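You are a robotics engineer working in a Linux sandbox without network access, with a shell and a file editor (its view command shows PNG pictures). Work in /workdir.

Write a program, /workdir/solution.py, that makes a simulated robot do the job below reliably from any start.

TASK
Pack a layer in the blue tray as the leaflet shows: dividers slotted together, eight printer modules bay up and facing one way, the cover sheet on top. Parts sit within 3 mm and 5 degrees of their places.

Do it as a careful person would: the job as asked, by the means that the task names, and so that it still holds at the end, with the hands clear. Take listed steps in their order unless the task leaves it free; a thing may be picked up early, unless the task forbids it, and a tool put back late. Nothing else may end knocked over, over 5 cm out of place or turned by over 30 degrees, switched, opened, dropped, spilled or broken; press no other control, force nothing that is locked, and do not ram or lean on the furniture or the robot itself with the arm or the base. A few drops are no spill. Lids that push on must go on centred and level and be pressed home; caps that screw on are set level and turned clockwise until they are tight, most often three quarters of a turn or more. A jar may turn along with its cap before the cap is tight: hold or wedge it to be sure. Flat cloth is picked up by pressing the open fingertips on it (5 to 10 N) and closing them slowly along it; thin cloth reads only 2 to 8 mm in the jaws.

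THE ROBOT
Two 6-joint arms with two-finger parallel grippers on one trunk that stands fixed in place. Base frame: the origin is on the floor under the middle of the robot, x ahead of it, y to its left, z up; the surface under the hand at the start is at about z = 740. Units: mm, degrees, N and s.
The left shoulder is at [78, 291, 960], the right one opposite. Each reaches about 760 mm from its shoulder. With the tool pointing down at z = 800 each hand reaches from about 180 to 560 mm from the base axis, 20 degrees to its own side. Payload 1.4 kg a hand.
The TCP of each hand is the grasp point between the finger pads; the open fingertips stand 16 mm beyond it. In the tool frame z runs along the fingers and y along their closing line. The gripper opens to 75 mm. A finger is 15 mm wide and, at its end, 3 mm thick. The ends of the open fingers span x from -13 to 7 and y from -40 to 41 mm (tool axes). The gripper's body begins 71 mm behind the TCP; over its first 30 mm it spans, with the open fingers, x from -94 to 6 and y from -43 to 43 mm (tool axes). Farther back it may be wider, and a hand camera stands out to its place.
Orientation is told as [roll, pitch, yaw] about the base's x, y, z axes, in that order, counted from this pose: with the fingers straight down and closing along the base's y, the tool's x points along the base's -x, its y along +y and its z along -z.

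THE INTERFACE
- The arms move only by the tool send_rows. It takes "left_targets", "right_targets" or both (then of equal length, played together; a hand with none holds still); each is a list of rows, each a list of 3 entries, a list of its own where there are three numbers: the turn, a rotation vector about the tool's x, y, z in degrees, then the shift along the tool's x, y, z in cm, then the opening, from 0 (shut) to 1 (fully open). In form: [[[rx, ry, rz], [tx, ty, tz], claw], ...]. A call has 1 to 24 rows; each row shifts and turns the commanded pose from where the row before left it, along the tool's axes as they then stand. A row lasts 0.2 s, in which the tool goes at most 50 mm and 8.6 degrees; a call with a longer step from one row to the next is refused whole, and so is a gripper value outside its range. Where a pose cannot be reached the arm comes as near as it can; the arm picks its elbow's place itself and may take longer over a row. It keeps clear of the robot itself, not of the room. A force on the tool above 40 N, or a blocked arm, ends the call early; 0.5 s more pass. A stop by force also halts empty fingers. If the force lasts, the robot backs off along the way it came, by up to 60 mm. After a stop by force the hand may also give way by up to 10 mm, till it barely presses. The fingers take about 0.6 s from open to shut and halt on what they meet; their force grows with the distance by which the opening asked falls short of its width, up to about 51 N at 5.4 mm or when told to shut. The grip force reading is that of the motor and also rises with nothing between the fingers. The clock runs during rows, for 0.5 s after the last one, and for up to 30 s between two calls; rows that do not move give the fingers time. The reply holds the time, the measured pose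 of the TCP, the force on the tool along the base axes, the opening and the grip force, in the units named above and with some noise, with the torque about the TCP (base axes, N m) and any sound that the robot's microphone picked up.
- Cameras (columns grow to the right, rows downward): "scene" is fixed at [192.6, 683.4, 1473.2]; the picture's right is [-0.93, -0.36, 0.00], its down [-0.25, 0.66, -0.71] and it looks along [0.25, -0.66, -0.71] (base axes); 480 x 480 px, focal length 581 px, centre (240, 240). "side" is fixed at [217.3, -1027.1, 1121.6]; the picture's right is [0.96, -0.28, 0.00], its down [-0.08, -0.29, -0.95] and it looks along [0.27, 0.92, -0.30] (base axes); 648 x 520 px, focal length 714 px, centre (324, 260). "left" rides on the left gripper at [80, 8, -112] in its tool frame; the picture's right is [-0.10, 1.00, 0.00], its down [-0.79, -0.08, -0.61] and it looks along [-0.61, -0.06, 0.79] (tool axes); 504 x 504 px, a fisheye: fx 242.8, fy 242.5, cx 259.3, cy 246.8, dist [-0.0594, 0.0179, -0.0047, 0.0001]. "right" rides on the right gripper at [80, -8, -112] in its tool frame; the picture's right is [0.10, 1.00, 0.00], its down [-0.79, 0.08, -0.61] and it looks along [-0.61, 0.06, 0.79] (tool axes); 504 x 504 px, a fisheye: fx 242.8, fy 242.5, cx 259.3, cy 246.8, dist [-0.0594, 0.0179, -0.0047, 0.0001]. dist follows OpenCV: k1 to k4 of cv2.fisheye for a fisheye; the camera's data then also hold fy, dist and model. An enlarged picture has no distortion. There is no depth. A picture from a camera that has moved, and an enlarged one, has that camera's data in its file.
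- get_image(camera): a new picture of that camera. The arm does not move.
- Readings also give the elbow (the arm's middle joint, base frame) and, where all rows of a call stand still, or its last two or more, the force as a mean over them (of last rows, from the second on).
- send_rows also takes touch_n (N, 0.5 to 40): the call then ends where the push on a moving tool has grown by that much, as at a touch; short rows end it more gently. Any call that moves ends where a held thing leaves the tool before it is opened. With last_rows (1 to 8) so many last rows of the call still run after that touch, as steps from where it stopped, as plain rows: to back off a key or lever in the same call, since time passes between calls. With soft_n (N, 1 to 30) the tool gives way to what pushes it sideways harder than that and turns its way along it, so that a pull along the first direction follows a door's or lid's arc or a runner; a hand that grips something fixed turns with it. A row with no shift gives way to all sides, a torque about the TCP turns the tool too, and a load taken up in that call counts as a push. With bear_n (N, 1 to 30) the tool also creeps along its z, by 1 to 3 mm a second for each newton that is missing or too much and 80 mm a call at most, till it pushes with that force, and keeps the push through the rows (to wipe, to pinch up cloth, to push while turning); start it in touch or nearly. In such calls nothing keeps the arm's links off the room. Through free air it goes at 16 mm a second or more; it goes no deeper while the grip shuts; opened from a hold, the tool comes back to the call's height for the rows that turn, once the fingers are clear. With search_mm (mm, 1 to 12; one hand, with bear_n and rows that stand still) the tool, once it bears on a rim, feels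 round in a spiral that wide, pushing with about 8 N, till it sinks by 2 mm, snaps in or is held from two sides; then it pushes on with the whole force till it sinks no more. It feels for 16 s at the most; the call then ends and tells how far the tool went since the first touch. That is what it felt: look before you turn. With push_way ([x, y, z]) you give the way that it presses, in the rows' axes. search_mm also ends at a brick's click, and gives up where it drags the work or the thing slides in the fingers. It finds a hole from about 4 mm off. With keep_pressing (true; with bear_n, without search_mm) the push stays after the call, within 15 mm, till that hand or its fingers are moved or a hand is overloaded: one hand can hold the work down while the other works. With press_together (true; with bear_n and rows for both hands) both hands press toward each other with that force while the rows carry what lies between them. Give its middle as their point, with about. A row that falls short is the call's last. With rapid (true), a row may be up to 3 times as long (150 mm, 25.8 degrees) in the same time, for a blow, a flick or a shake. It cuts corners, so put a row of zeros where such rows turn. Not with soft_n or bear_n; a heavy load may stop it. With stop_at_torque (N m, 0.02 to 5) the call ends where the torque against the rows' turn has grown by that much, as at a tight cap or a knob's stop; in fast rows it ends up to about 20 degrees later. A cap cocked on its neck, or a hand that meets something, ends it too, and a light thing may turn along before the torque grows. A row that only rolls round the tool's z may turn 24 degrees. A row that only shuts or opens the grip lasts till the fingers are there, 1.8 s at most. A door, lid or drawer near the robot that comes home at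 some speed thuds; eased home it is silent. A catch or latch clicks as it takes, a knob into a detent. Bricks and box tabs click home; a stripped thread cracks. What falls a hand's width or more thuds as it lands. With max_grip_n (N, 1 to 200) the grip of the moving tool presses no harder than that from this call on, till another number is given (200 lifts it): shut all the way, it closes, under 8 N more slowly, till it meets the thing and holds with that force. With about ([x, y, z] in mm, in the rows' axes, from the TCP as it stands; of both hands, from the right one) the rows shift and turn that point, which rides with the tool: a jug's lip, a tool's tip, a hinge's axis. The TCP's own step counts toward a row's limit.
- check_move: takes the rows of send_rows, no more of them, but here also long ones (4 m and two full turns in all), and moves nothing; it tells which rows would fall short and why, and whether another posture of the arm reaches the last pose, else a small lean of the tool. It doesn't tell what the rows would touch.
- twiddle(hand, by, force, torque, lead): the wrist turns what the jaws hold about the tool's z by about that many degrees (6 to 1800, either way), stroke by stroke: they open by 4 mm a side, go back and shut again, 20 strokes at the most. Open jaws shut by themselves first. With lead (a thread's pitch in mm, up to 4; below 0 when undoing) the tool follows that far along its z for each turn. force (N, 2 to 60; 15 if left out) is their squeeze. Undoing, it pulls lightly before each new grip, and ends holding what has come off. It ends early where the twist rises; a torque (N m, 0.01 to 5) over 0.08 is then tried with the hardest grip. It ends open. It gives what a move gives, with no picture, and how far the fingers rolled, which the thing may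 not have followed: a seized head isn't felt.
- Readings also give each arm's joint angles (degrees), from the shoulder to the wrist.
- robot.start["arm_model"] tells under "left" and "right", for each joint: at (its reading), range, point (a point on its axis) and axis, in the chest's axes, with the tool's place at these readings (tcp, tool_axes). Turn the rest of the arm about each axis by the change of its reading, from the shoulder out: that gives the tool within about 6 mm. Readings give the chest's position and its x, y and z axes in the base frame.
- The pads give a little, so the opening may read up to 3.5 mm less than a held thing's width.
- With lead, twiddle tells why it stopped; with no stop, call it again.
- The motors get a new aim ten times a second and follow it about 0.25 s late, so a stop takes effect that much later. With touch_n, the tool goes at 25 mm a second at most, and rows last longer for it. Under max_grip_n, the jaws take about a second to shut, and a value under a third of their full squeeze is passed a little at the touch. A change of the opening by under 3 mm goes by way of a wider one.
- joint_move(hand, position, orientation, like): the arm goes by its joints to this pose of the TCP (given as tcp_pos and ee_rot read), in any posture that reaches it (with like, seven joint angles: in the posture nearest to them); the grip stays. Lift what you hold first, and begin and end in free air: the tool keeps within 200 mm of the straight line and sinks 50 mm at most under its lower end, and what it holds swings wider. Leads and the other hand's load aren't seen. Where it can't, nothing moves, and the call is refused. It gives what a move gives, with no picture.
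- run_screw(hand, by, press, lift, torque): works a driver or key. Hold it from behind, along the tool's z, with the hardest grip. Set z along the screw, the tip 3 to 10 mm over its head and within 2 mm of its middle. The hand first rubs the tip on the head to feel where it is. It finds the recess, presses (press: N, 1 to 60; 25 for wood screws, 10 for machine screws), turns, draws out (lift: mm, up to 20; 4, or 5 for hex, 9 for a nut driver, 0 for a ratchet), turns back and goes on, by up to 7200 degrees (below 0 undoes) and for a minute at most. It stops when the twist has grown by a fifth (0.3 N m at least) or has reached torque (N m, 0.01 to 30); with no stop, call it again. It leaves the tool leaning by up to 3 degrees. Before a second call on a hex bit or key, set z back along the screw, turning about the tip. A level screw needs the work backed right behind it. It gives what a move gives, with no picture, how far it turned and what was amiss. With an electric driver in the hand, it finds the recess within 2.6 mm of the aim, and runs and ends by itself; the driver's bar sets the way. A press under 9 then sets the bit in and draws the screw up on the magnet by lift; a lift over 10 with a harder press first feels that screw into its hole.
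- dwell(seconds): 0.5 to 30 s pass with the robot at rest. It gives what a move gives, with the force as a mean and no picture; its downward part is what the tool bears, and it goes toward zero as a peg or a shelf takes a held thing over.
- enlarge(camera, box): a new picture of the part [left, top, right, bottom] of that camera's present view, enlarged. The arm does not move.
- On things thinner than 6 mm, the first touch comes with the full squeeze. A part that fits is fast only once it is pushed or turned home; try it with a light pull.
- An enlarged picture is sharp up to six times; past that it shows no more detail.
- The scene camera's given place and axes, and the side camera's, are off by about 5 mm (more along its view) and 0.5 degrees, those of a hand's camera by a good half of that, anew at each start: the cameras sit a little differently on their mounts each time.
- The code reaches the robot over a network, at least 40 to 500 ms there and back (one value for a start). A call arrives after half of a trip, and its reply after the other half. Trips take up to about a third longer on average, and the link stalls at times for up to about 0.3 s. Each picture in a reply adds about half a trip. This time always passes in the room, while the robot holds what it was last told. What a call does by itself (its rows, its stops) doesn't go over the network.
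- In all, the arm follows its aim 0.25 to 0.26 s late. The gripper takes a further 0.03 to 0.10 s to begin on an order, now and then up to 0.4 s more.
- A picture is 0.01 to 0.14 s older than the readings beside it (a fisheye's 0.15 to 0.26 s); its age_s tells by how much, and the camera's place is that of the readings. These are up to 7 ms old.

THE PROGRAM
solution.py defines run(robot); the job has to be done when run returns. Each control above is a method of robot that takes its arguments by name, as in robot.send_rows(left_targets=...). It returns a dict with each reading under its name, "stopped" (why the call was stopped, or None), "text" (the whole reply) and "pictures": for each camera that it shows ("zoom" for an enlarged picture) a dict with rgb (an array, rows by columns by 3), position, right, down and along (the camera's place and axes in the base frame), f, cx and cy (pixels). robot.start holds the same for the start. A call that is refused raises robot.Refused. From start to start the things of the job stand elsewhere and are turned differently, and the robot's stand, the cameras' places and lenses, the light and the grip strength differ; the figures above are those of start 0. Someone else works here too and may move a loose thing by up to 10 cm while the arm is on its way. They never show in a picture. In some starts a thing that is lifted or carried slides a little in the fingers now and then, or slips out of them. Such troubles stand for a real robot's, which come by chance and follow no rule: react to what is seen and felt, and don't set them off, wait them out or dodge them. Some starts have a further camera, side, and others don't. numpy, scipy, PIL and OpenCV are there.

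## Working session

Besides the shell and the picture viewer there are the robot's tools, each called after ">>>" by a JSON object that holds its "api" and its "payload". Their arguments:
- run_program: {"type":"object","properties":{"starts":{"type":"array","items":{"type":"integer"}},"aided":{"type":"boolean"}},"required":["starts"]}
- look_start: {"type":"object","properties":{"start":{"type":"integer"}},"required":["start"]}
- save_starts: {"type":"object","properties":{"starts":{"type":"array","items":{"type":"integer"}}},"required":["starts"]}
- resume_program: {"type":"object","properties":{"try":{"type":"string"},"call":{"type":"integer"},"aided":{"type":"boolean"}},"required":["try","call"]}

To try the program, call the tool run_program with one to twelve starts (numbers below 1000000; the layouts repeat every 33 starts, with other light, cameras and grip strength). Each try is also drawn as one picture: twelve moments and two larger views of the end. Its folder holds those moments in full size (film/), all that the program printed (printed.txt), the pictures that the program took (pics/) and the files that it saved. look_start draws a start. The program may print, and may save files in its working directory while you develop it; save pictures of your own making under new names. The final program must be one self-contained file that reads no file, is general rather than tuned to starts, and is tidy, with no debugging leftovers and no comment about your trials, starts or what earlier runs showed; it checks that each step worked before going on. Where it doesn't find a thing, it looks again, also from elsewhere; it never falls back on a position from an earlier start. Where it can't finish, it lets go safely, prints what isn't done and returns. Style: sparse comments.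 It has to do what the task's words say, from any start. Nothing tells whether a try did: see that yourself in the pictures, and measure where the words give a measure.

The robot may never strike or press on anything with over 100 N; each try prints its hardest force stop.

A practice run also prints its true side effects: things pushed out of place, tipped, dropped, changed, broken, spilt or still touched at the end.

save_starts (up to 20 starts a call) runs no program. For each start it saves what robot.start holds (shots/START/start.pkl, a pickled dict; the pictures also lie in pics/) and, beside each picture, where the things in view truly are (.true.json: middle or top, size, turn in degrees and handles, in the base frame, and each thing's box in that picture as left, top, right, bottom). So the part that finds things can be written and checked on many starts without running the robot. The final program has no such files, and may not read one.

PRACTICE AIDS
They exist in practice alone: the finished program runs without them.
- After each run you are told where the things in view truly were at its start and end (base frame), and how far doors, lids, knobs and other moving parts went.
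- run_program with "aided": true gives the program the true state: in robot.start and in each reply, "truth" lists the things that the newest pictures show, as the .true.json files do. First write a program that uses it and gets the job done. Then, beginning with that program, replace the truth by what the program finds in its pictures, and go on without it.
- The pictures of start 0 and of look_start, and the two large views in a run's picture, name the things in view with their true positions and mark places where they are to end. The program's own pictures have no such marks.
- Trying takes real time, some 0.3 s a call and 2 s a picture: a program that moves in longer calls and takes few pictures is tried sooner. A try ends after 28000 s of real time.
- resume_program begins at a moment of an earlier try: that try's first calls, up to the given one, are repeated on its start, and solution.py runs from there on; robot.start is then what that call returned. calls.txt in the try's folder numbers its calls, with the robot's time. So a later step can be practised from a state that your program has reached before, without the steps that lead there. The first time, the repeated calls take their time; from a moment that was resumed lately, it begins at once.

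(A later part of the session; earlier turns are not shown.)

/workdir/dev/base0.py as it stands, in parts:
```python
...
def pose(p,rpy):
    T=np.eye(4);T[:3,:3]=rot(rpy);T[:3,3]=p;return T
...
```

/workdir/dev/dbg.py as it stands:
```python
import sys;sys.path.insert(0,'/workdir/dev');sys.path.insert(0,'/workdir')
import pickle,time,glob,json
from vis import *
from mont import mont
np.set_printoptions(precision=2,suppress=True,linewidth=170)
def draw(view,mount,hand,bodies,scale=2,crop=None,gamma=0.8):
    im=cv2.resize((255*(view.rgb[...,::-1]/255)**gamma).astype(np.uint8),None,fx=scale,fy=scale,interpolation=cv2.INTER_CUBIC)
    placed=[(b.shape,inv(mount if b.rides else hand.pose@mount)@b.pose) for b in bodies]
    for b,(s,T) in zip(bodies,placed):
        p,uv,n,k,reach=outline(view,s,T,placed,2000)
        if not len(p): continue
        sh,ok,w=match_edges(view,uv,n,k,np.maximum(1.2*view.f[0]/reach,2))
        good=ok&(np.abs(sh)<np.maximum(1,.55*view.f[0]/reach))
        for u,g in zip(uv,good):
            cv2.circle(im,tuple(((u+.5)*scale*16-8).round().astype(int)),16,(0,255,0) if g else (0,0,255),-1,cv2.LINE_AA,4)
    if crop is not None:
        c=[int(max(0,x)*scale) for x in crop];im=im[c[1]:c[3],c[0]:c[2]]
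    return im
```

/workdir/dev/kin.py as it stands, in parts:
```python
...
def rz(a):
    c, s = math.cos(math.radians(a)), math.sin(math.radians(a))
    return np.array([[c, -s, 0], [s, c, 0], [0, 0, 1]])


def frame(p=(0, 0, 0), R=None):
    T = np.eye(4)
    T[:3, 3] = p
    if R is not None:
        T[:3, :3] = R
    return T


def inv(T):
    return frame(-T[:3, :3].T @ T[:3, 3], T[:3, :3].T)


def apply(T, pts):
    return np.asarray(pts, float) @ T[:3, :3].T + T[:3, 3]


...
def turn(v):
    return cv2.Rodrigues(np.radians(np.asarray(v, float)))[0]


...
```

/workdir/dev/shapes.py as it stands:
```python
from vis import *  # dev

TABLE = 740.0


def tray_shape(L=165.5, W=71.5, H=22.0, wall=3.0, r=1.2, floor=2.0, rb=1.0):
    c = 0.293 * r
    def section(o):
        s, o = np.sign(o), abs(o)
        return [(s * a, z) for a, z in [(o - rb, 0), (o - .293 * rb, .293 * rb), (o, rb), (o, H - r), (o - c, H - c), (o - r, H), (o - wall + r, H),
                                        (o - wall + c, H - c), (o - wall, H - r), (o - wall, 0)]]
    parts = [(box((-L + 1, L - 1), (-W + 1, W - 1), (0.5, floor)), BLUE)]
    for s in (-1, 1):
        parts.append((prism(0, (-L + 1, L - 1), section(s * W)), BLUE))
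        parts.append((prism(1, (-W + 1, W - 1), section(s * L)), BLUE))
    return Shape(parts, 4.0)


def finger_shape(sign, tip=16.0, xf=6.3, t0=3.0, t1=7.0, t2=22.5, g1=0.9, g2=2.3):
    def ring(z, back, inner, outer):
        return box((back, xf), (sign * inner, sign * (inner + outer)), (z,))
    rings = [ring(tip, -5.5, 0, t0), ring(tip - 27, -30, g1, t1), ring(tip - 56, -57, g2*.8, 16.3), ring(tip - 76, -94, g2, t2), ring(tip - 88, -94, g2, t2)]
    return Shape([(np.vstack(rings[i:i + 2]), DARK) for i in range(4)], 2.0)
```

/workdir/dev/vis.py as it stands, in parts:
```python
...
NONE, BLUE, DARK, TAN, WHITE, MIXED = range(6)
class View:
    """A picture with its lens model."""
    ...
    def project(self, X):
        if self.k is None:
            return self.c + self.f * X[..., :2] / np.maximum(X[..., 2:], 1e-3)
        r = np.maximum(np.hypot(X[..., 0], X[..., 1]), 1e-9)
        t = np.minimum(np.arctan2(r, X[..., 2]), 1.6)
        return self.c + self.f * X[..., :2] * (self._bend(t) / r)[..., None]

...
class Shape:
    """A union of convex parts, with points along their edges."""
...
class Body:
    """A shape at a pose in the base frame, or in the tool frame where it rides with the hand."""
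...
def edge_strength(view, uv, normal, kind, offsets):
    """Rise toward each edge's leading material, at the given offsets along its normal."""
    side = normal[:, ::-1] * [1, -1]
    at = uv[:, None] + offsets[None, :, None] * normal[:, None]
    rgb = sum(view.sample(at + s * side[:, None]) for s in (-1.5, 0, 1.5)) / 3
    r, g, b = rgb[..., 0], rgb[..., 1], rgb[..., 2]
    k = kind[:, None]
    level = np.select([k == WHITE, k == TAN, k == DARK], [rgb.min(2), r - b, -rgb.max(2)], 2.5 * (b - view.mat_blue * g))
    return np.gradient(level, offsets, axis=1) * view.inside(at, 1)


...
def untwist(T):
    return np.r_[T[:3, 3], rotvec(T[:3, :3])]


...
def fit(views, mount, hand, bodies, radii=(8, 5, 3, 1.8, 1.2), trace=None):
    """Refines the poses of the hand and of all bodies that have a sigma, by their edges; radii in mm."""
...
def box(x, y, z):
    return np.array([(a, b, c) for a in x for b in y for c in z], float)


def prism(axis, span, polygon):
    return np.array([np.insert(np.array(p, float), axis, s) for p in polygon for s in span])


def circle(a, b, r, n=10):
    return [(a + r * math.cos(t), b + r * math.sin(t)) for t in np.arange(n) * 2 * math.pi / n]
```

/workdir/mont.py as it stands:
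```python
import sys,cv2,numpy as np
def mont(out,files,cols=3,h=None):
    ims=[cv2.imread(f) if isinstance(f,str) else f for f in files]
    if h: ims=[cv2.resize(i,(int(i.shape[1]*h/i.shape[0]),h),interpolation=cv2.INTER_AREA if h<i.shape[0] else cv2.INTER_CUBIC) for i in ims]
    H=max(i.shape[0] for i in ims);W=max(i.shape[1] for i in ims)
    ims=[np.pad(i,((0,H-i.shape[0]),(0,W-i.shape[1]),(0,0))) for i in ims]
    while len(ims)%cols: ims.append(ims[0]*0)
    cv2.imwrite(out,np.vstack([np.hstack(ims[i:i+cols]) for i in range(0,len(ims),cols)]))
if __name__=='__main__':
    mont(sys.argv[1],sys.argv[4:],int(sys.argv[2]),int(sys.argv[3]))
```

View /workdir/m.png

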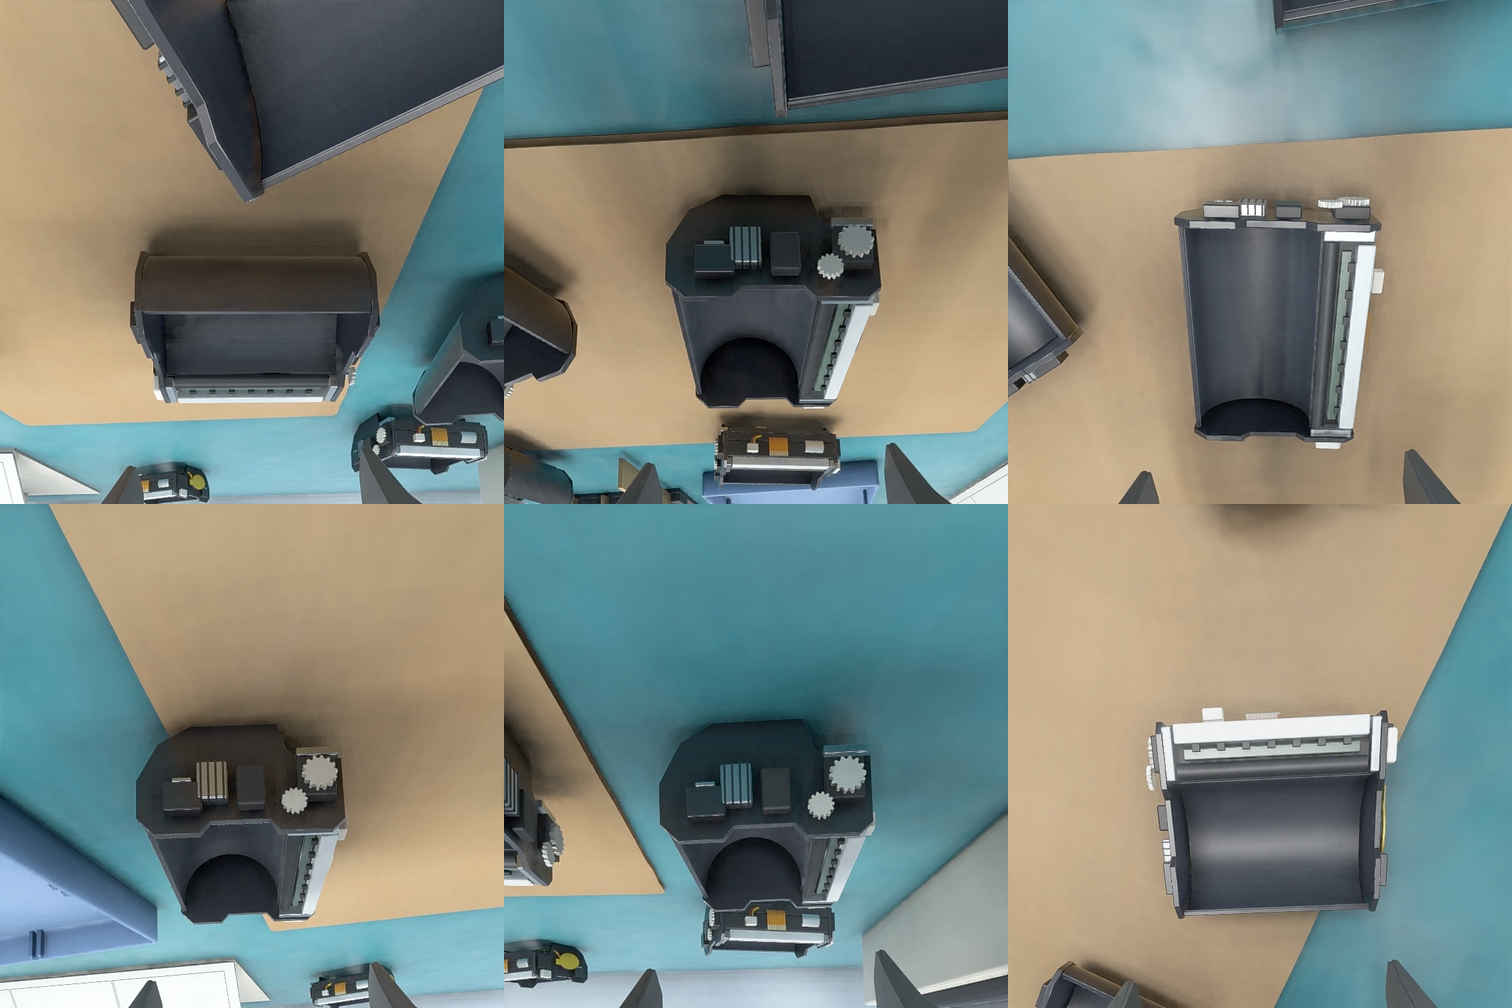

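```bash
cd /workdir; cat >> dev/shapes.py <<'EOF'


def module_shape():
    """x runs from the gears to the lever, y toward the print head, z out of the bay."""
    plate = ([(7.8, -16), (-15.2, -16), (-24.1, -11.3), (-29.8, -0.8), (-30, 9.5), (-28.2, 11.4), (10.1, 11.4), (10.1, -8.1)],
             [(5.2, -8.1), (10.1, -8.1), (24.9, -5.3), (24.7, 11.3), (21.6, 14.4), (7.8, 14.4), (5.2, 11.4)],
             [(-30, 9.5), (-25.3, 14.4), (-13.2, 14.4), (-10.8, 11.4), (-10.8, 9.5)])
    parts = [(prism(0, (30 * s, 32 * s), p), DARK) for p in plate for s in (-1, 1)]
    bay = [(-28.7, 11.5), (-28.7, 0), (-23.5, -10.5), (-14.5, -15.2), (7, -15.2), (9, -7), (9, 10.5)]
    parts += [(prism(0, (-31, 31), bay), DARK), (box((-31, 31), (8, 23.2), (-4.5, 10.5)), DARK),
              (box((-27.2, 27.2), (19, 23.6), (10, 13.7)), WHITE),
              (box((-25, 25), (23, 26), (-4, 7)), MIXED), (box((-19.8, -13.7), (23, 28.5), (1.5, 6)), MIXED),
              (box((31, 35), (11.7, 20.2), (9, 14)), MIXED),
              (prism(0, (-36.3, -31), circle(11.2, 9, 3.3, 6)), MIXED), (prism(0, (-36.3, -31), circle(18.2, 1.4, 4.5, 6)), MIXED),
              (box((-35, -31), (-13.4, -5.8), (-3.2, 7)), MIXED), (box((31, 35), (-17, 7), (-8.8, 4.6)), MIXED),
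              (box((-35, -31), (-3.2, 3.8), (-2, 8.8)), DARK)]
    for s in (-1, 1):
        parts += [(box((31 * s, 34.8 * s), (-22.1, -12.8), (1.8, 9.5)), DARK),
                  (box((31 * s, 34.8 * s), (12.8, 22.4), (-4, 6)), DARK),
                  (box((28.1 * s, 30.1 * s), (9.7, 23.4), (10, 14)), MIXED)]
    return Shape(parts, 2.5)
EOF
cat > dev/t.py <<'EOF'
from dbg import *
from shapes import *
log,m=pickle.load(open('runs/007_start0/left_log.pkl','rb'))
MOUNT=frame([80.07,7.82,-110.46],turn([-28.46,-31.36,91.75]))
S=module_shape();print(len(S.point))
mods={'(455':(455,236,759,-94),'(451':(451,100,759,-11),'(488':(488,339,756,4),'(348':(348,255,759,116)}
ims=[]
for i,e in enumerate(log):
    if e['box'] is None: continue
    v=View(e['pic']);mm=mods[e['tag'][:4]]
    hand=Body(None,v.given@inv(MOUNT))
    best=None;t=time.time()
    for d in [(0,0,0),(8,0,0),(-8,0,0),(0,8,0),(0,-8,0),(0,0,8),(0,0,-8)]:
        b=Body(S,frame(np.array(mm[:3])+d,rz(mm[3])),[10,10,10,3,3,4])
        fit([v],MOUNT,hand,[b],radii=(12,8,5,3,1.8,1.2,1.2))
        if best is None or b.score>best.score: best=b
    b=best
    print(i,e['tag'],round(b.score,2),b.seen,untwist(inv(frame(mm[:3],rz(mm[3])))@b.pose),b.spread,round((time.time()-t)/7,2))
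    c=v.project(apply(inv(v.given),b.pose[:3,3]))
    ims.append(cv2.resize(draw(v,MOUNT,hand,[b],2,(c[0]-150,c[1]-140,c[0]+150,c[1]+140)),(520,485)))
mont('m.png',[ims[k] for k in (0,1,2,3,4,6,14,15,17)],3)
EOF
python dev/t.py
```

```text
973
1 (455, 236, 759) 0 -20 0.98 101 [-2.44  0.09  5.1   2.64  1.07 -2.56] [0.09 0.19 0.26 0.5  0.4  0.23] 0.13
3 (455, 236, 759) 0 -45 0.95 106 [-0.02 -2.01  5.4   0.83  1.83 -1.91] [0.09 0.22 0.13 0.29 0.27 0.3 ] 0.16
5 (455, 236, 759) -45 -40 0.96 111 [-3.93  1.94  4.54  1.78  1.28 -2.54] [0.16 0.2  0.18 0.34 0.37 0.36] 0.16
7 (455, 236, 759) -90 -40 0.97 109 [-3.27  4.63  2.96  2.1   0.35 -2.15] [0.21 0.06 0.16 0.41 0.26 0.16] 0.14
9 (455, 236, 759) -90 0 0.98 95 [ 3.2   5.09  5.52  0.54 -0.04 -2.89] [0.09 0.1  0.29 0.75 0.58 0.17] 0.12
11 (455, 236, 759) 45 -40 0.95 110 [ 2.02 -2.48  4.53  1.37 -0.12 -3.  ] [0.2  0.21 0.23 0.42 0.36 0.41] 0.14
13 (455, 236, 759) 90 -40 0.94 89 [ 5.17 -2.96  2.55 -0.75  0.02 -2.69] [0.33 0.14 0.29 0.39 0.33 0.24] 0.12
15 (451, 100, 759) -10 -45 0.93 107 [-2.63 -1.7   5.87  1.68 -1.31 -2.13] [0.26 0.07 0.18 0.42 0.29 0.22] 0.12
17 (451, 100, 759) -100 -40 0.67 123 [ 5.01  1.97  2.5   2.93 -1.74 -3.86] [0.1  0.39 0.21 0.17 0.31 0.37] 0.16
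19 (451, 100, 759) -60 -40 0.75 136 [ 3.11  0.75  3.53  3.51 -1.81 -3.65] [0.19 0.3  0.22 0.23 0.33 0.38] 0.15
21 (451, 100, 759) 50 -40 0.84 104 [-3.52 -6.3   5.21  0.79  0.46 -2.72] [0.15 0.2  0.18 0.43 0.41 0.51] 0.12
23 (488, 339, 756) 4 -50 0.93 111 [-3.9   5.17  4.84  2.62 -0.72 -0.68] [0.27 0.07 0.14 0.36 0.23 0.21] 0.11
25 (488, 339, 756) -86 -40 0.69 123 [ 1.74  6.76  1.96  3.18 -2.47 -0.53] [0.11 0.43 0.24 0.22 0.34 0.37] 0.15
27 (488, 339, 756) 94 -40 0.96 103 [-3.56 -4.05  4.04  0.34  0.64 -2.24] [0.09 0.22 0.17 0.39 0.32 0.3 ] 0.13
29 (348, 255, 759) 26 15 0.77 84 [ 3.49  2.55 -0.46 -1.91  0.2  -2.93] [0.16 0.21 0.48 1.37 1.24 0.18] 0.1
31 (348, 255, 759) 26 -35 0.7 121 [ 0.69  5.52  5.01  0.66 -1.74 -1.86] [0.11 0.39 0.27 0.21 0.39 0.39] 0.16
33 (348, 255, 759) -20 -40 0.7 137 [ 3.21  0.65  4.58 -1.02 -0.33 -1.42] [0.18 0.25 0.2  0.24 0.34 0.36] 0.15
35 (348, 255, 759) 70 -40 0.8 133 [-2.55  6.97  3.09  1.47 -1.29 -3.37] [0.17 0.27 0.23 0.24 0.33 0.34] 0.16
```

View /workdir/m.png

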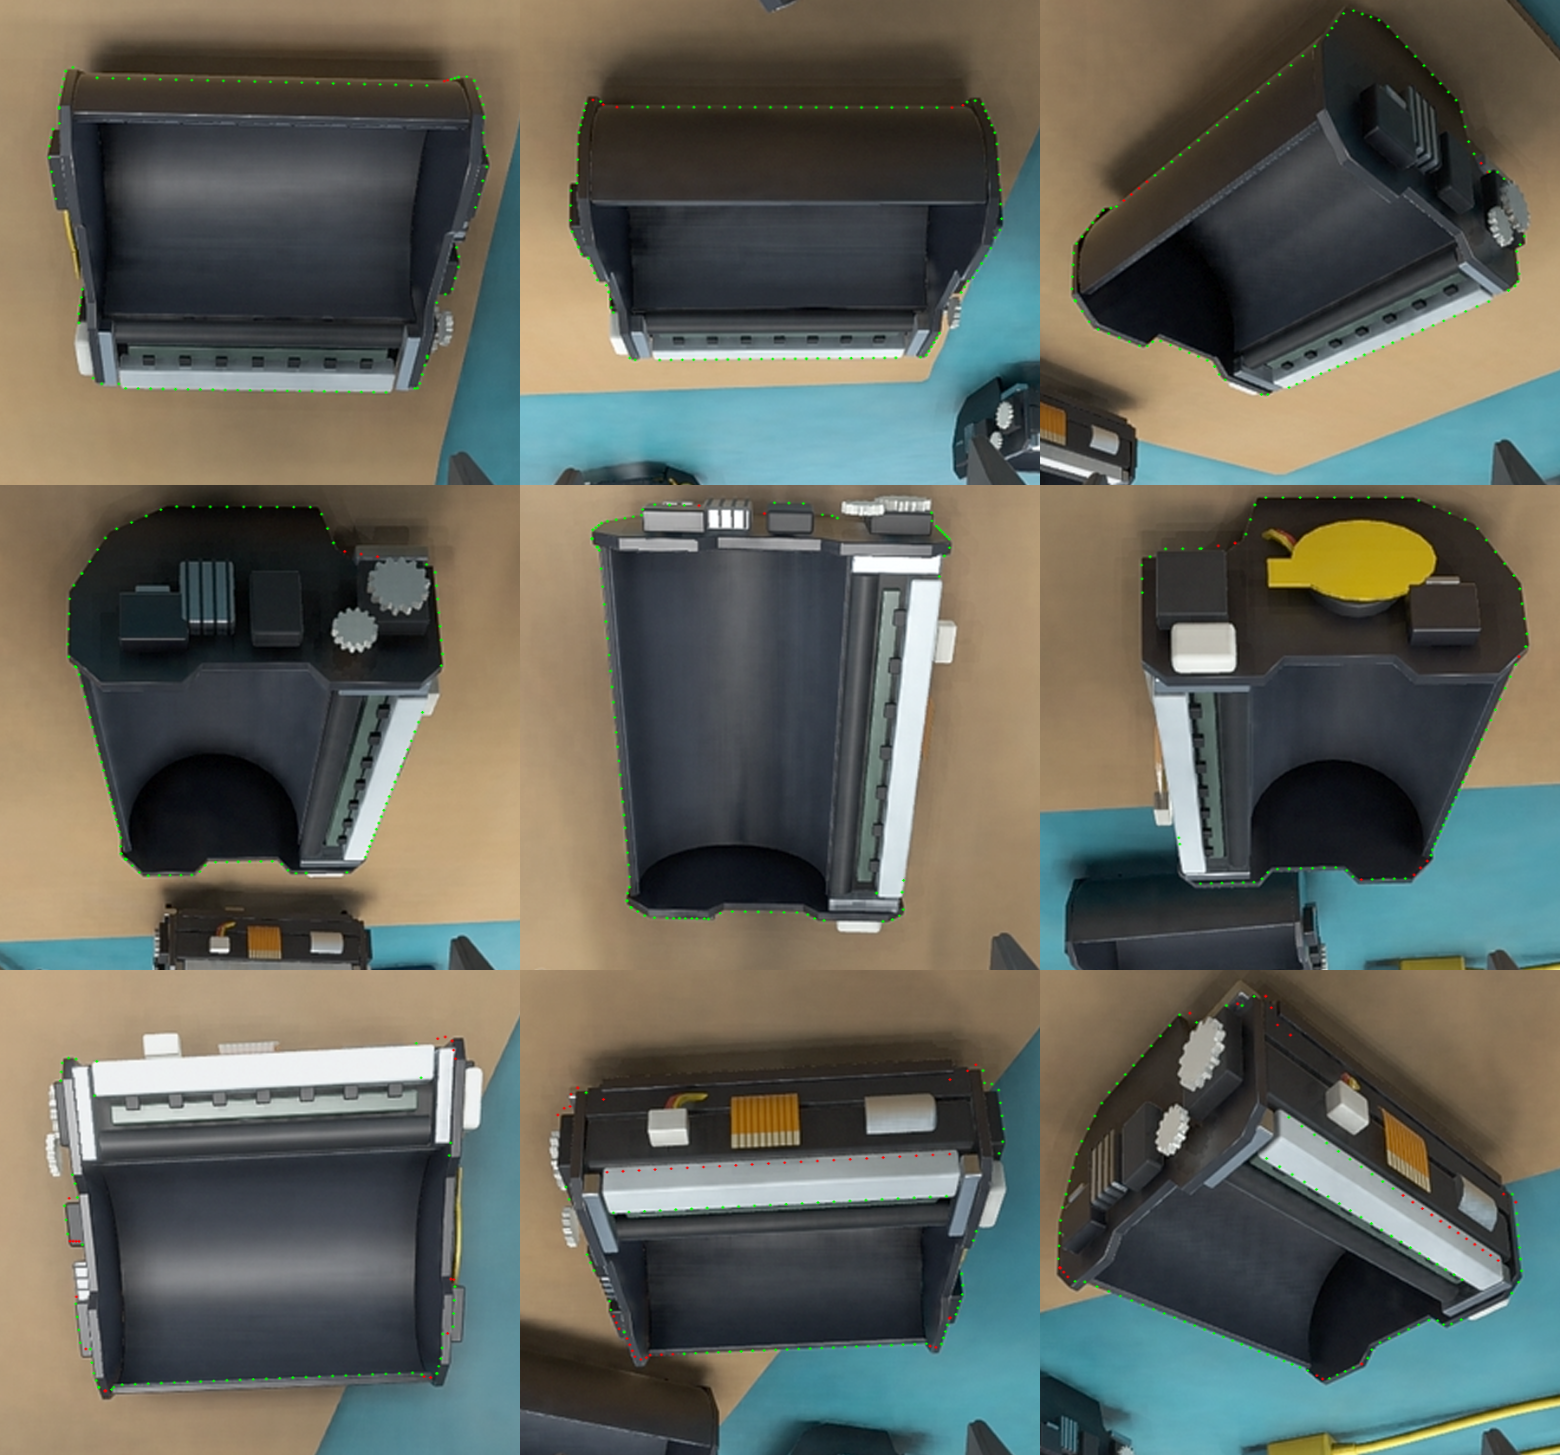

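```bash
cd /workdir; python - <<'EOF'
import re
s=open('dev/shapes.py').read()
s=s.replace('''(box((-31, 31), (8, 23.2), (-4.5, 10.5)), DARK),
              (box((-27.2, 27.2), (19, 23.6), (10, 13.7)), WHITE),
              (box((-25, 25), (23, 26), (-4, 7)), MIXED), (box((-19.8, -13.7), (23, 28.5), (1.5, 6)), MIXED),''','''(box((-31, 31), (8, 22.6), (-5, 11.2)), DARK),
              (box((-27.2, 27.2), (19, 23.6), (11.2, 13.7)), WHITE), (box((-27.2, 27.2), (22.6, 23.6), (8.6, 13.7)), WHITE),
              (box((-7.5, 3), (22, 25.5), (-3, 6)), MIXED), (box((-19.8, -13.7), (22, 28.5), (0, 6)), MIXED),
              (box((13, 23), (22, 25), (-1, 5)), MIXED),''')
s=s.replace("bay = [(-28.7, 11.5), (-28.7, 0), (-23.5, -10.5), (-14.5, -15.2)","bay = [(-28.7, 11.5), (-28.9, 0), (-27, -5.5), (-23.5, -10.3), (-19.3, -13.2), (-14.5, -15)")
open('dev/shapes.py','w').write(s)
s=open('dev/vis.py').read()
s=s.replace("-rgb.max(2)]","0.9 * rgb.min(2) - 1.6 * rgb.max(2)]")
open('dev/vis.py','w').write(s)
EOF
python dev/t.py | cut -c1-100
```

```text
1131
1 (455, 236, 759) 0 -20 0.89 142 [-2.45  0.36  5.37 -0.18  1.14 -2.44] [0.08 0.17 0.23 0.47 0.37 0.2
3 (455, 236, 759) 0 -45 0.84 152 [-0.01 -2.    5.42  0.77  1.85 -1.94] [0.09 0.22 0.13 0.26 0.22 0.2
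5 (455, 236, 759) -45 -40 0.88 154 [-3.99  1.89  4.57  1.87  1.21 -2.51] [0.16 0.19 0.17 0.3  0.32 0
7 (455, 236, 759) -90 -40 0.86 151 [-3.35  4.64  3.03  2.06  0.37 -2.17] [0.18 0.05 0.13 0.4  0.24 0
9 (455, 236, 759) -90 0 0.97 145 [ 3.1   5.2   5.97  0.41  0.64 -2.91] [0.09 0.1  0.23 0.69 0.55 0.1
11 (455, 236, 759) 45 -40 0.83 151 [ 1.56 -1.6   4.05  1.37  1.29 -1.91] [0.19 0.23 0.22 0.33 0.4  0
13 (455, 236, 759) 90 -40 0.93 126 [ 5.74 -2.75  3.08 -0.98 -0.25 -2.78] [0.24 0.08 0.21 0.4  0.33 0
15 (451, 100, 759) -10 -45 0.89 150 [-2.83 -1.68  6.01  1.57 -1.14 -2.31] [0.22 0.06 0.14 0.41 0.24 
17 (451, 100, 759) -100 -40 0.78 139 [ 4.96  1.87  2.54  3.1  -1.76 -3.71] [0.1  0.37 0.21 0.17 0.3 
19 (451, 100, 759) -60 -40 0.8 152 [ 2.4   0.6   4.78  1.77 -2.49 -2.52] [0.14 0.24 0.2  0.25 0.31 0
21 (451, 100, 759) 50 -40 0.79 149 [-3.42 -6.32  5.08  1.35  0.62 -2.11] [0.16 0.21 0.17 0.34 0.33 0
23 (488, 339, 756) 4 -50 0.85 152 [-4.01  5.19  4.89  2.53 -0.67 -0.73] [0.23 0.06 0.12 0.36 0.21 0.
25 (488, 339, 756) -86 -40 0.69 141 [ 1.66  5.12  1.99  2.59 -2.42 -1.27] [0.1  0.39 0.22 0.21 0.35 
27 (488, 339, 756) 94 -40 0.89 149 [-3.56 -4.06  4.07  0.25  0.67 -2.21] [0.09 0.22 0.17 0.34 0.26 0
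29 (348, 255, 759) 26 15 1.0 131 [ 4.43  1.74  4.71 -0.92  0.62 -3.09] [0.12 0.17 0.34 1.17 0.81 0.1
31 (348, 255, 759) 26 -35 0.75 138 [ 0.87  4.54  4.54  0.95 -1.65 -1.78] [0.1  0.34 0.25 0.2  0.35 0
33 (348, 255, 759) -20 -40 0.79 145 [ 3.24  0.43  4.56 -0.39 -0.32 -2.27] [0.17 0.23 0.19 0.21 0.29 
35 (348, 255, 759) 70 -40 0.84 141 [-2.57  6.19  2.62  1.37 -2.69 -1.63] [0.18 0.26 0.23 0.23 0.36 0
```

View /workdir/m.png

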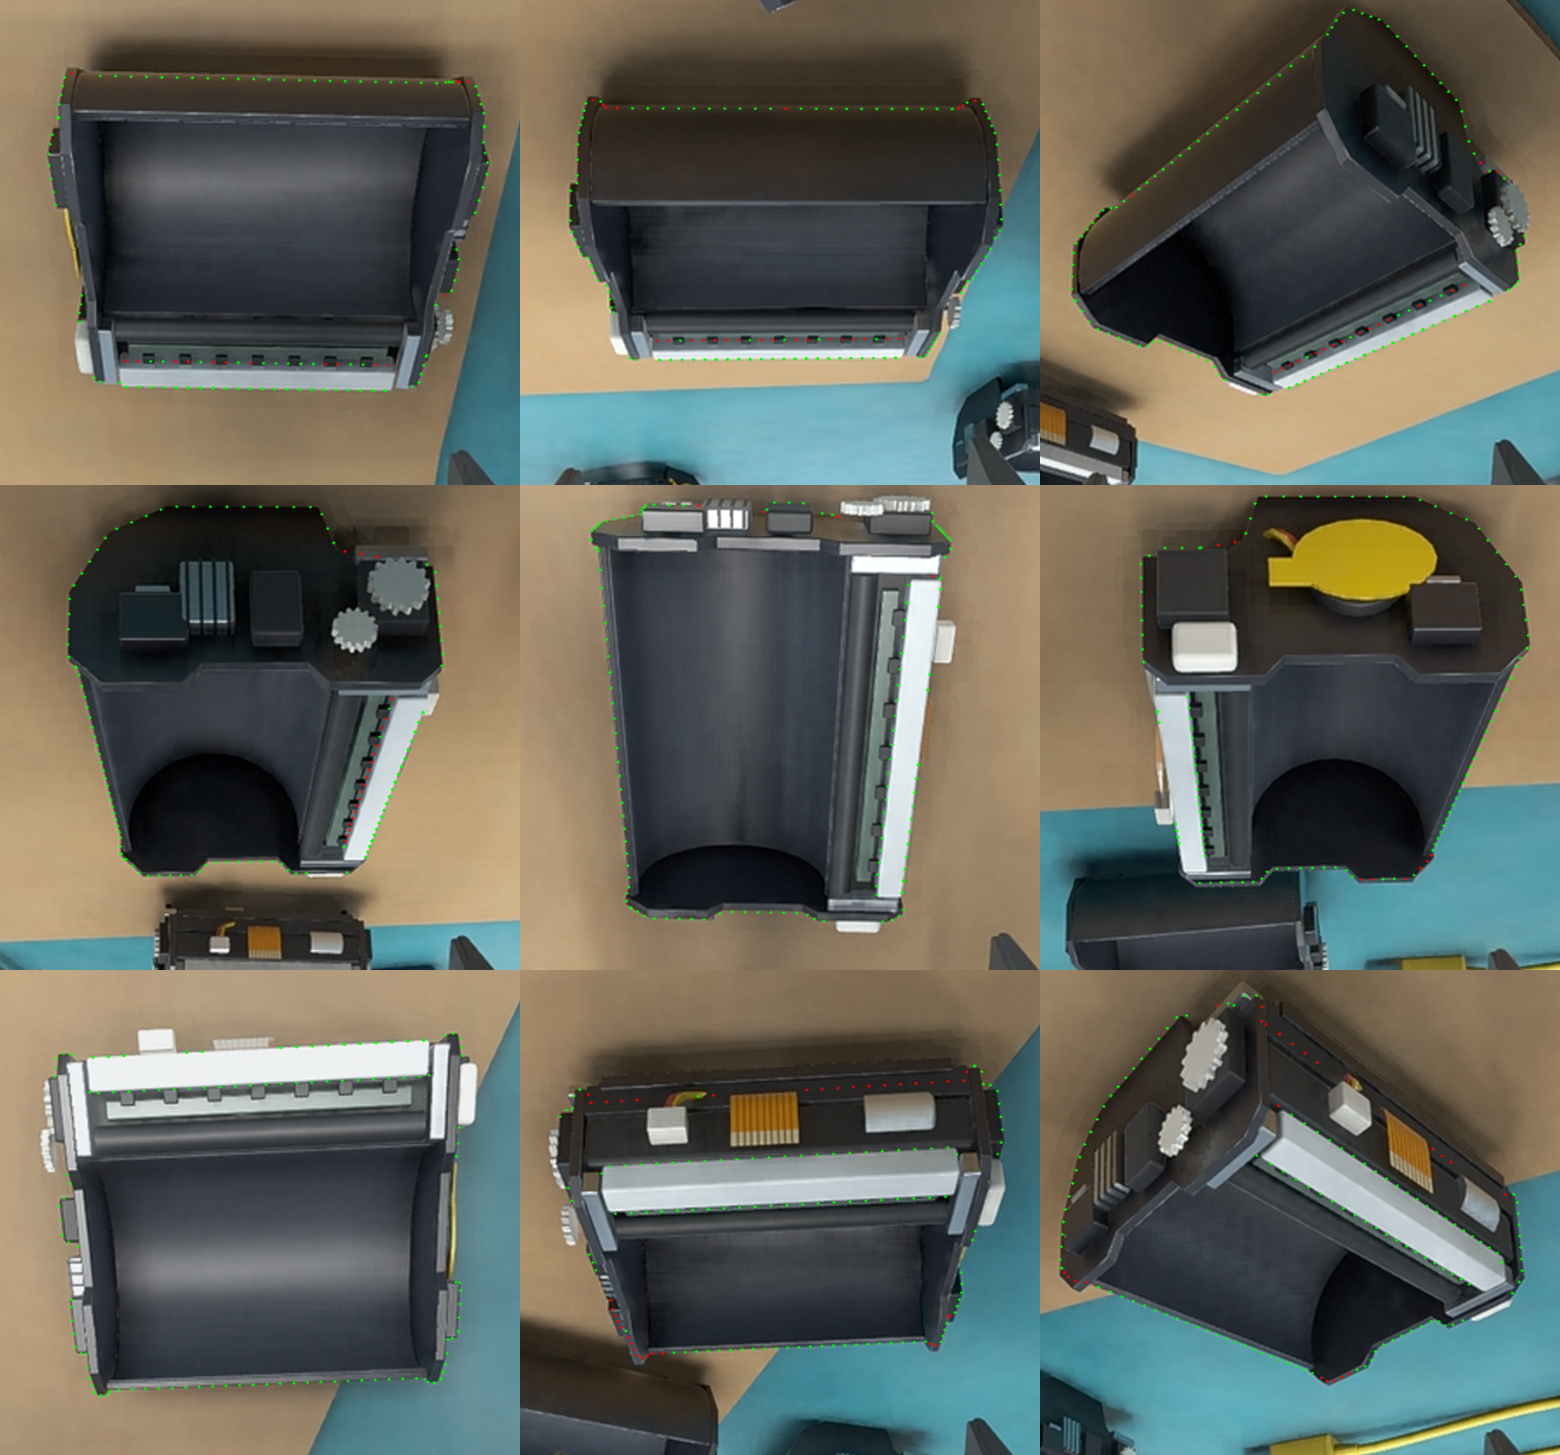

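```bash
cd /workdir; python - <<'EOF'
s=open('dev/shapes.py').read()
s=s.replace("(box((-31, 31), (8, 22.6), (-5, 11.2)), DARK),","(box((-31, 31), (8, 22.6), (-7.6, 11.2)), DARK), (box((-28, 28), (15, 19), (11, 12.3)), DARK),")
s=s.replace("(box((-27.2, 27.2), (19, 23.6), (11.2, 13.7)), WHITE)","(box((-27.2, 27.2), (19, 23.6), (12.3, 13.7)), WHITE)")
open('dev/shapes.py','w').write(s)
EOF
python dev/t.py | cut -c1-40 | awk '{printf "%s ",$7}'; python -c "
from dev.dbg import *
log=pickle.load(open('runs/005_start0/right_log.pkl','rb'))
ims=[]
for i,e in enumerate(log):
    im=(255*(e['pic']['rgb'][...,::-1]/255)**.8).astype(np.uint8).copy();cv2.putText(im,str(i),(10,60),0,2,(0,0,255),4);ims.append(im)
mont('m.png',ims,6,250)
"
```

```text
 0.74 0.8 0.85 0.98 0.98 0.81 0.95 0.95 0.75 0.85 0.75 0.9 0.79 0.71 1.0 0.86 0.81 0.84 
```

View /workdir/m.png

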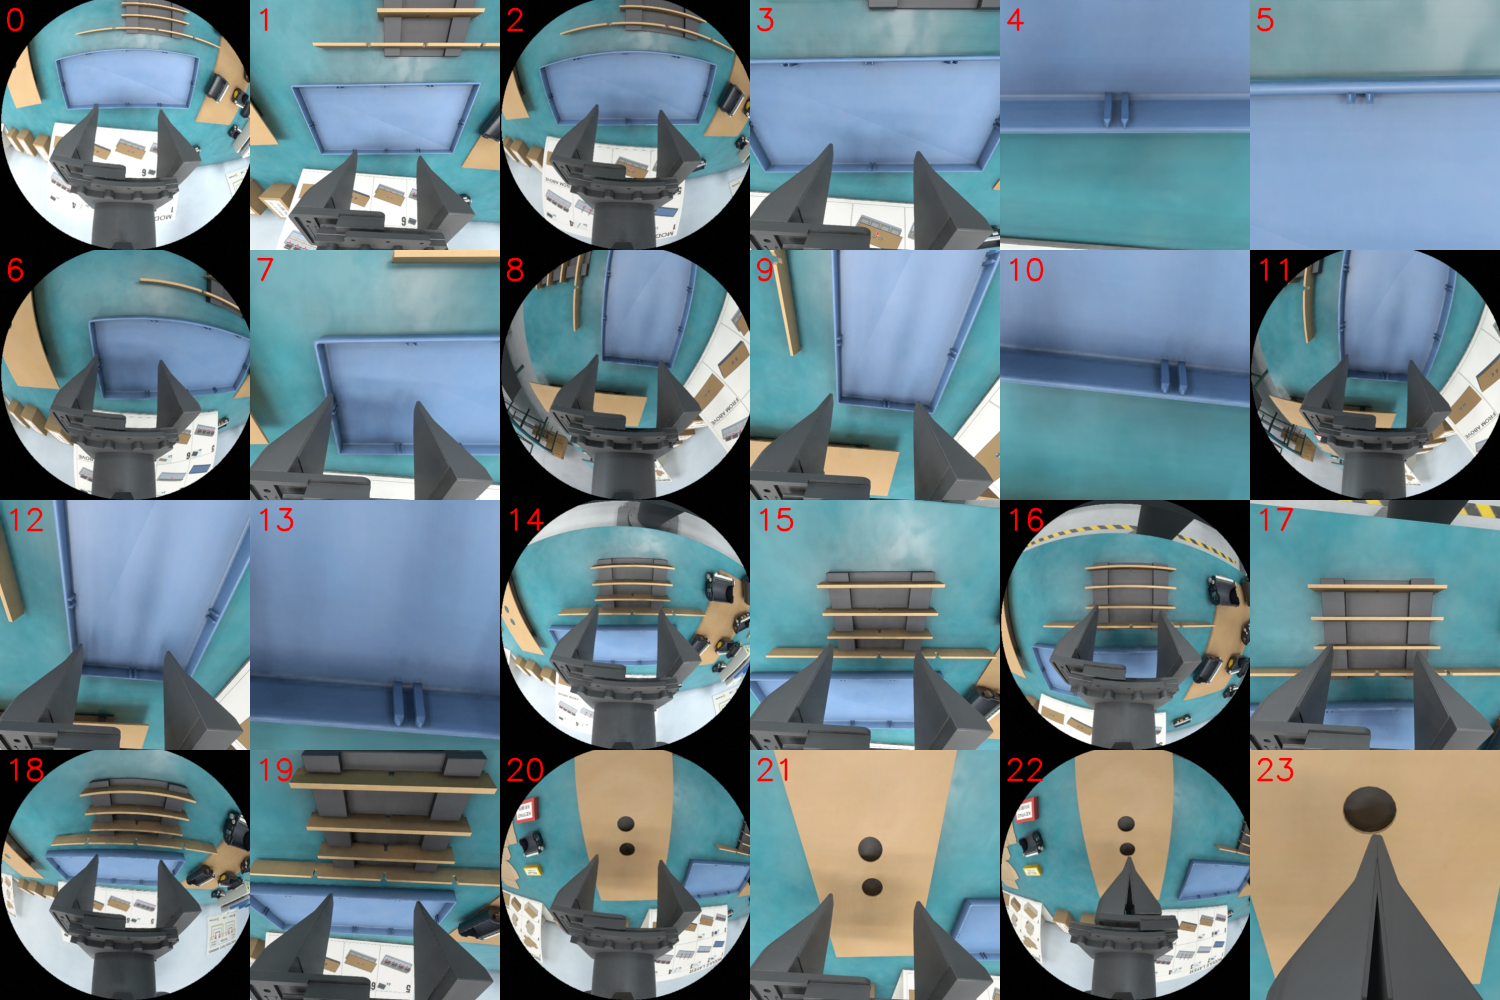

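```bash
cd /workdir; cat >> dev/shapes.py <<'EOF'


def divider_shape(length, slots, up, gap=1.9, flare=1.6):
    """x along the strip, z up from its middle; the slots open upward or downward."""
    half = length / 2
    parts = [(box((-half, half), (-1.5, 1.5), (0, -11 * up)), TAN)]
    for a, b in zip([None] + slots, slots + [None]):
        left = [(-half, 0), (-half, 11)] if a is None else [(a + gap, 0), (a + gap, 8), (a + gap + flare, 11)]
        right = [(half, 0), (half, 11)] if b is None else [(b - gap, 0), (b - gap, 8), (b - gap - flare, 11)]
        parts.append((prism(1, (-1.5, 1.5), [(x, z * up) for x, z in left + right]), TAN))
    return Shape(parts, 2.0)


def cover_shape(hole=12.0, apart=20.0):
    """x along the sheet, the origin in its middle."""
    parts = [(box((-170, 170), (hole * s, 76 * s), (-1.5, 1.5)), TAN) for s in (-1, 1)]
    parts += [(box(((apart + hole) * s, 170 * s), (-hole, hole), (-1.5, 1.5)), TAN) for s in (-1, 1)]
    parts.append((box((hole - apart, apart - hole), (-hole, hole), (-1.5, 1.5)), TAN))
    for x in (-apart, apart):
        rim = circle(x, 0, hole, 12)
        for a, b in zip(rim, rim[1:] + rim[:1]):
            corner = (x + math.copysign(hole, a[0] + b[0] - 2 * x), math.copysign(hole, a[1] + b[1]))
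            parts.append((prism(2, (-1.5, 1.5), [a, b, corner]), TAN))
    return Shape(parts, 4.0)
EOF
cat > dev/t.py <<'EOF'
from dbg import *
from shapes import *
log=pickle.load(open('runs/005_start0/right_log.pkl','rb'))
MOUNT=frame([80.1,-7.85,-111.0],turn([-30.58,-27.72,81.08]))
LONG=divider_shape(324,[-82,0,82],1);SHORT=divider_shape(136,[0],-1);COVER=cover_shape();TRAY=tray_shape()
F=[Body(finger_shape(s),frame([0,37.5*s,0]),None,True) for s in(-1,1)]
ims=[]
for idx in ([18,19],[14,15],[20,21]):
    V=[View(log[i]['pic']) for i in idx]
    hand=Body(None,V[0].given@inv(MOUNT),[8,8,8,2,2,2])
    if idx[0]<20:
        B=[Body(TRAY,frame([477,-142,740],rz(96)),[.5,.5,0,0,0,.3]),Body(LONG,frame([355,-94,756],rz(-85)),[1,1,.5,1,0,.4])]+[Body(SHORT,frame([x,y,756],rz(-85)),[1,1,.5,1,0,.4]) for x,y in((325,-96),(296,-99),(266,-101))]
    else: B=[Body(COVER,frame([374,-471,776.5],rz(7)),[.5,.5,0,0,0,.3])]
    S=[b.pose.copy() for b in B]
    fit(V,MOUNT,hand,B+F,radii=(14,10,8,5,3,1.8,1.2))
    print(untwist(inv(V[0].given@inv(MOUNT))@hand.pose))
    for b,s in zip(B,S): print('  ',round(b.score,2),b.seen,untwist(inv(s)@b.pose))
    ims.append(draw(V[1],MOUNT,hand,B+F,3,(0,100,504,330) if idx[0]!=20 else (0,150,504,420)))
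mont('m.png',ims,1)
EOF
python dev/t.py
```

```text
[-3.03 -2.16  3.68  0.91 -0.92  0.39]
   0.98 376 [ 0.07 -0.79  0.    0.   -0.   -0.13]
   0.89 701 [-0.2  -0.44 -0.08 -0.67 -0.   -0.11]
   0.85 348 [ 0.34 -0.36 -0.13 -0.03 -0.   -0.11]
   0.83 346 [-0.19 -1.22 -0.18  0.34 -0.   -0.12]
   0.8 344 [ 0.35 -1.2  -0.34  0.21 -0.   -0.12]
[-3.19 -2.    4.27  1.08 -1.08  0.65]
   0.8 263 [-0.05 -0.71  0.    0.    0.   -0.06]
   0.91 686 [-0.32 -0.52  0.01 -0.92 -0.   -0.08]
   0.85 346 [ 0.19 -0.39 -0.03 -0.1  -0.   -0.08]
   0.83 344 [-0.29 -1.19  0.    0.56  0.   -0.09]
   0.64 336 [ 0.23 -0.79 -0.07  2.55  0.   -0.07]
[-5.44  1.84  3.3   0.42 -0.27  0.67]
   0.8 378 [-0.02 -0.    0.    0.   -0.    0.02]
```

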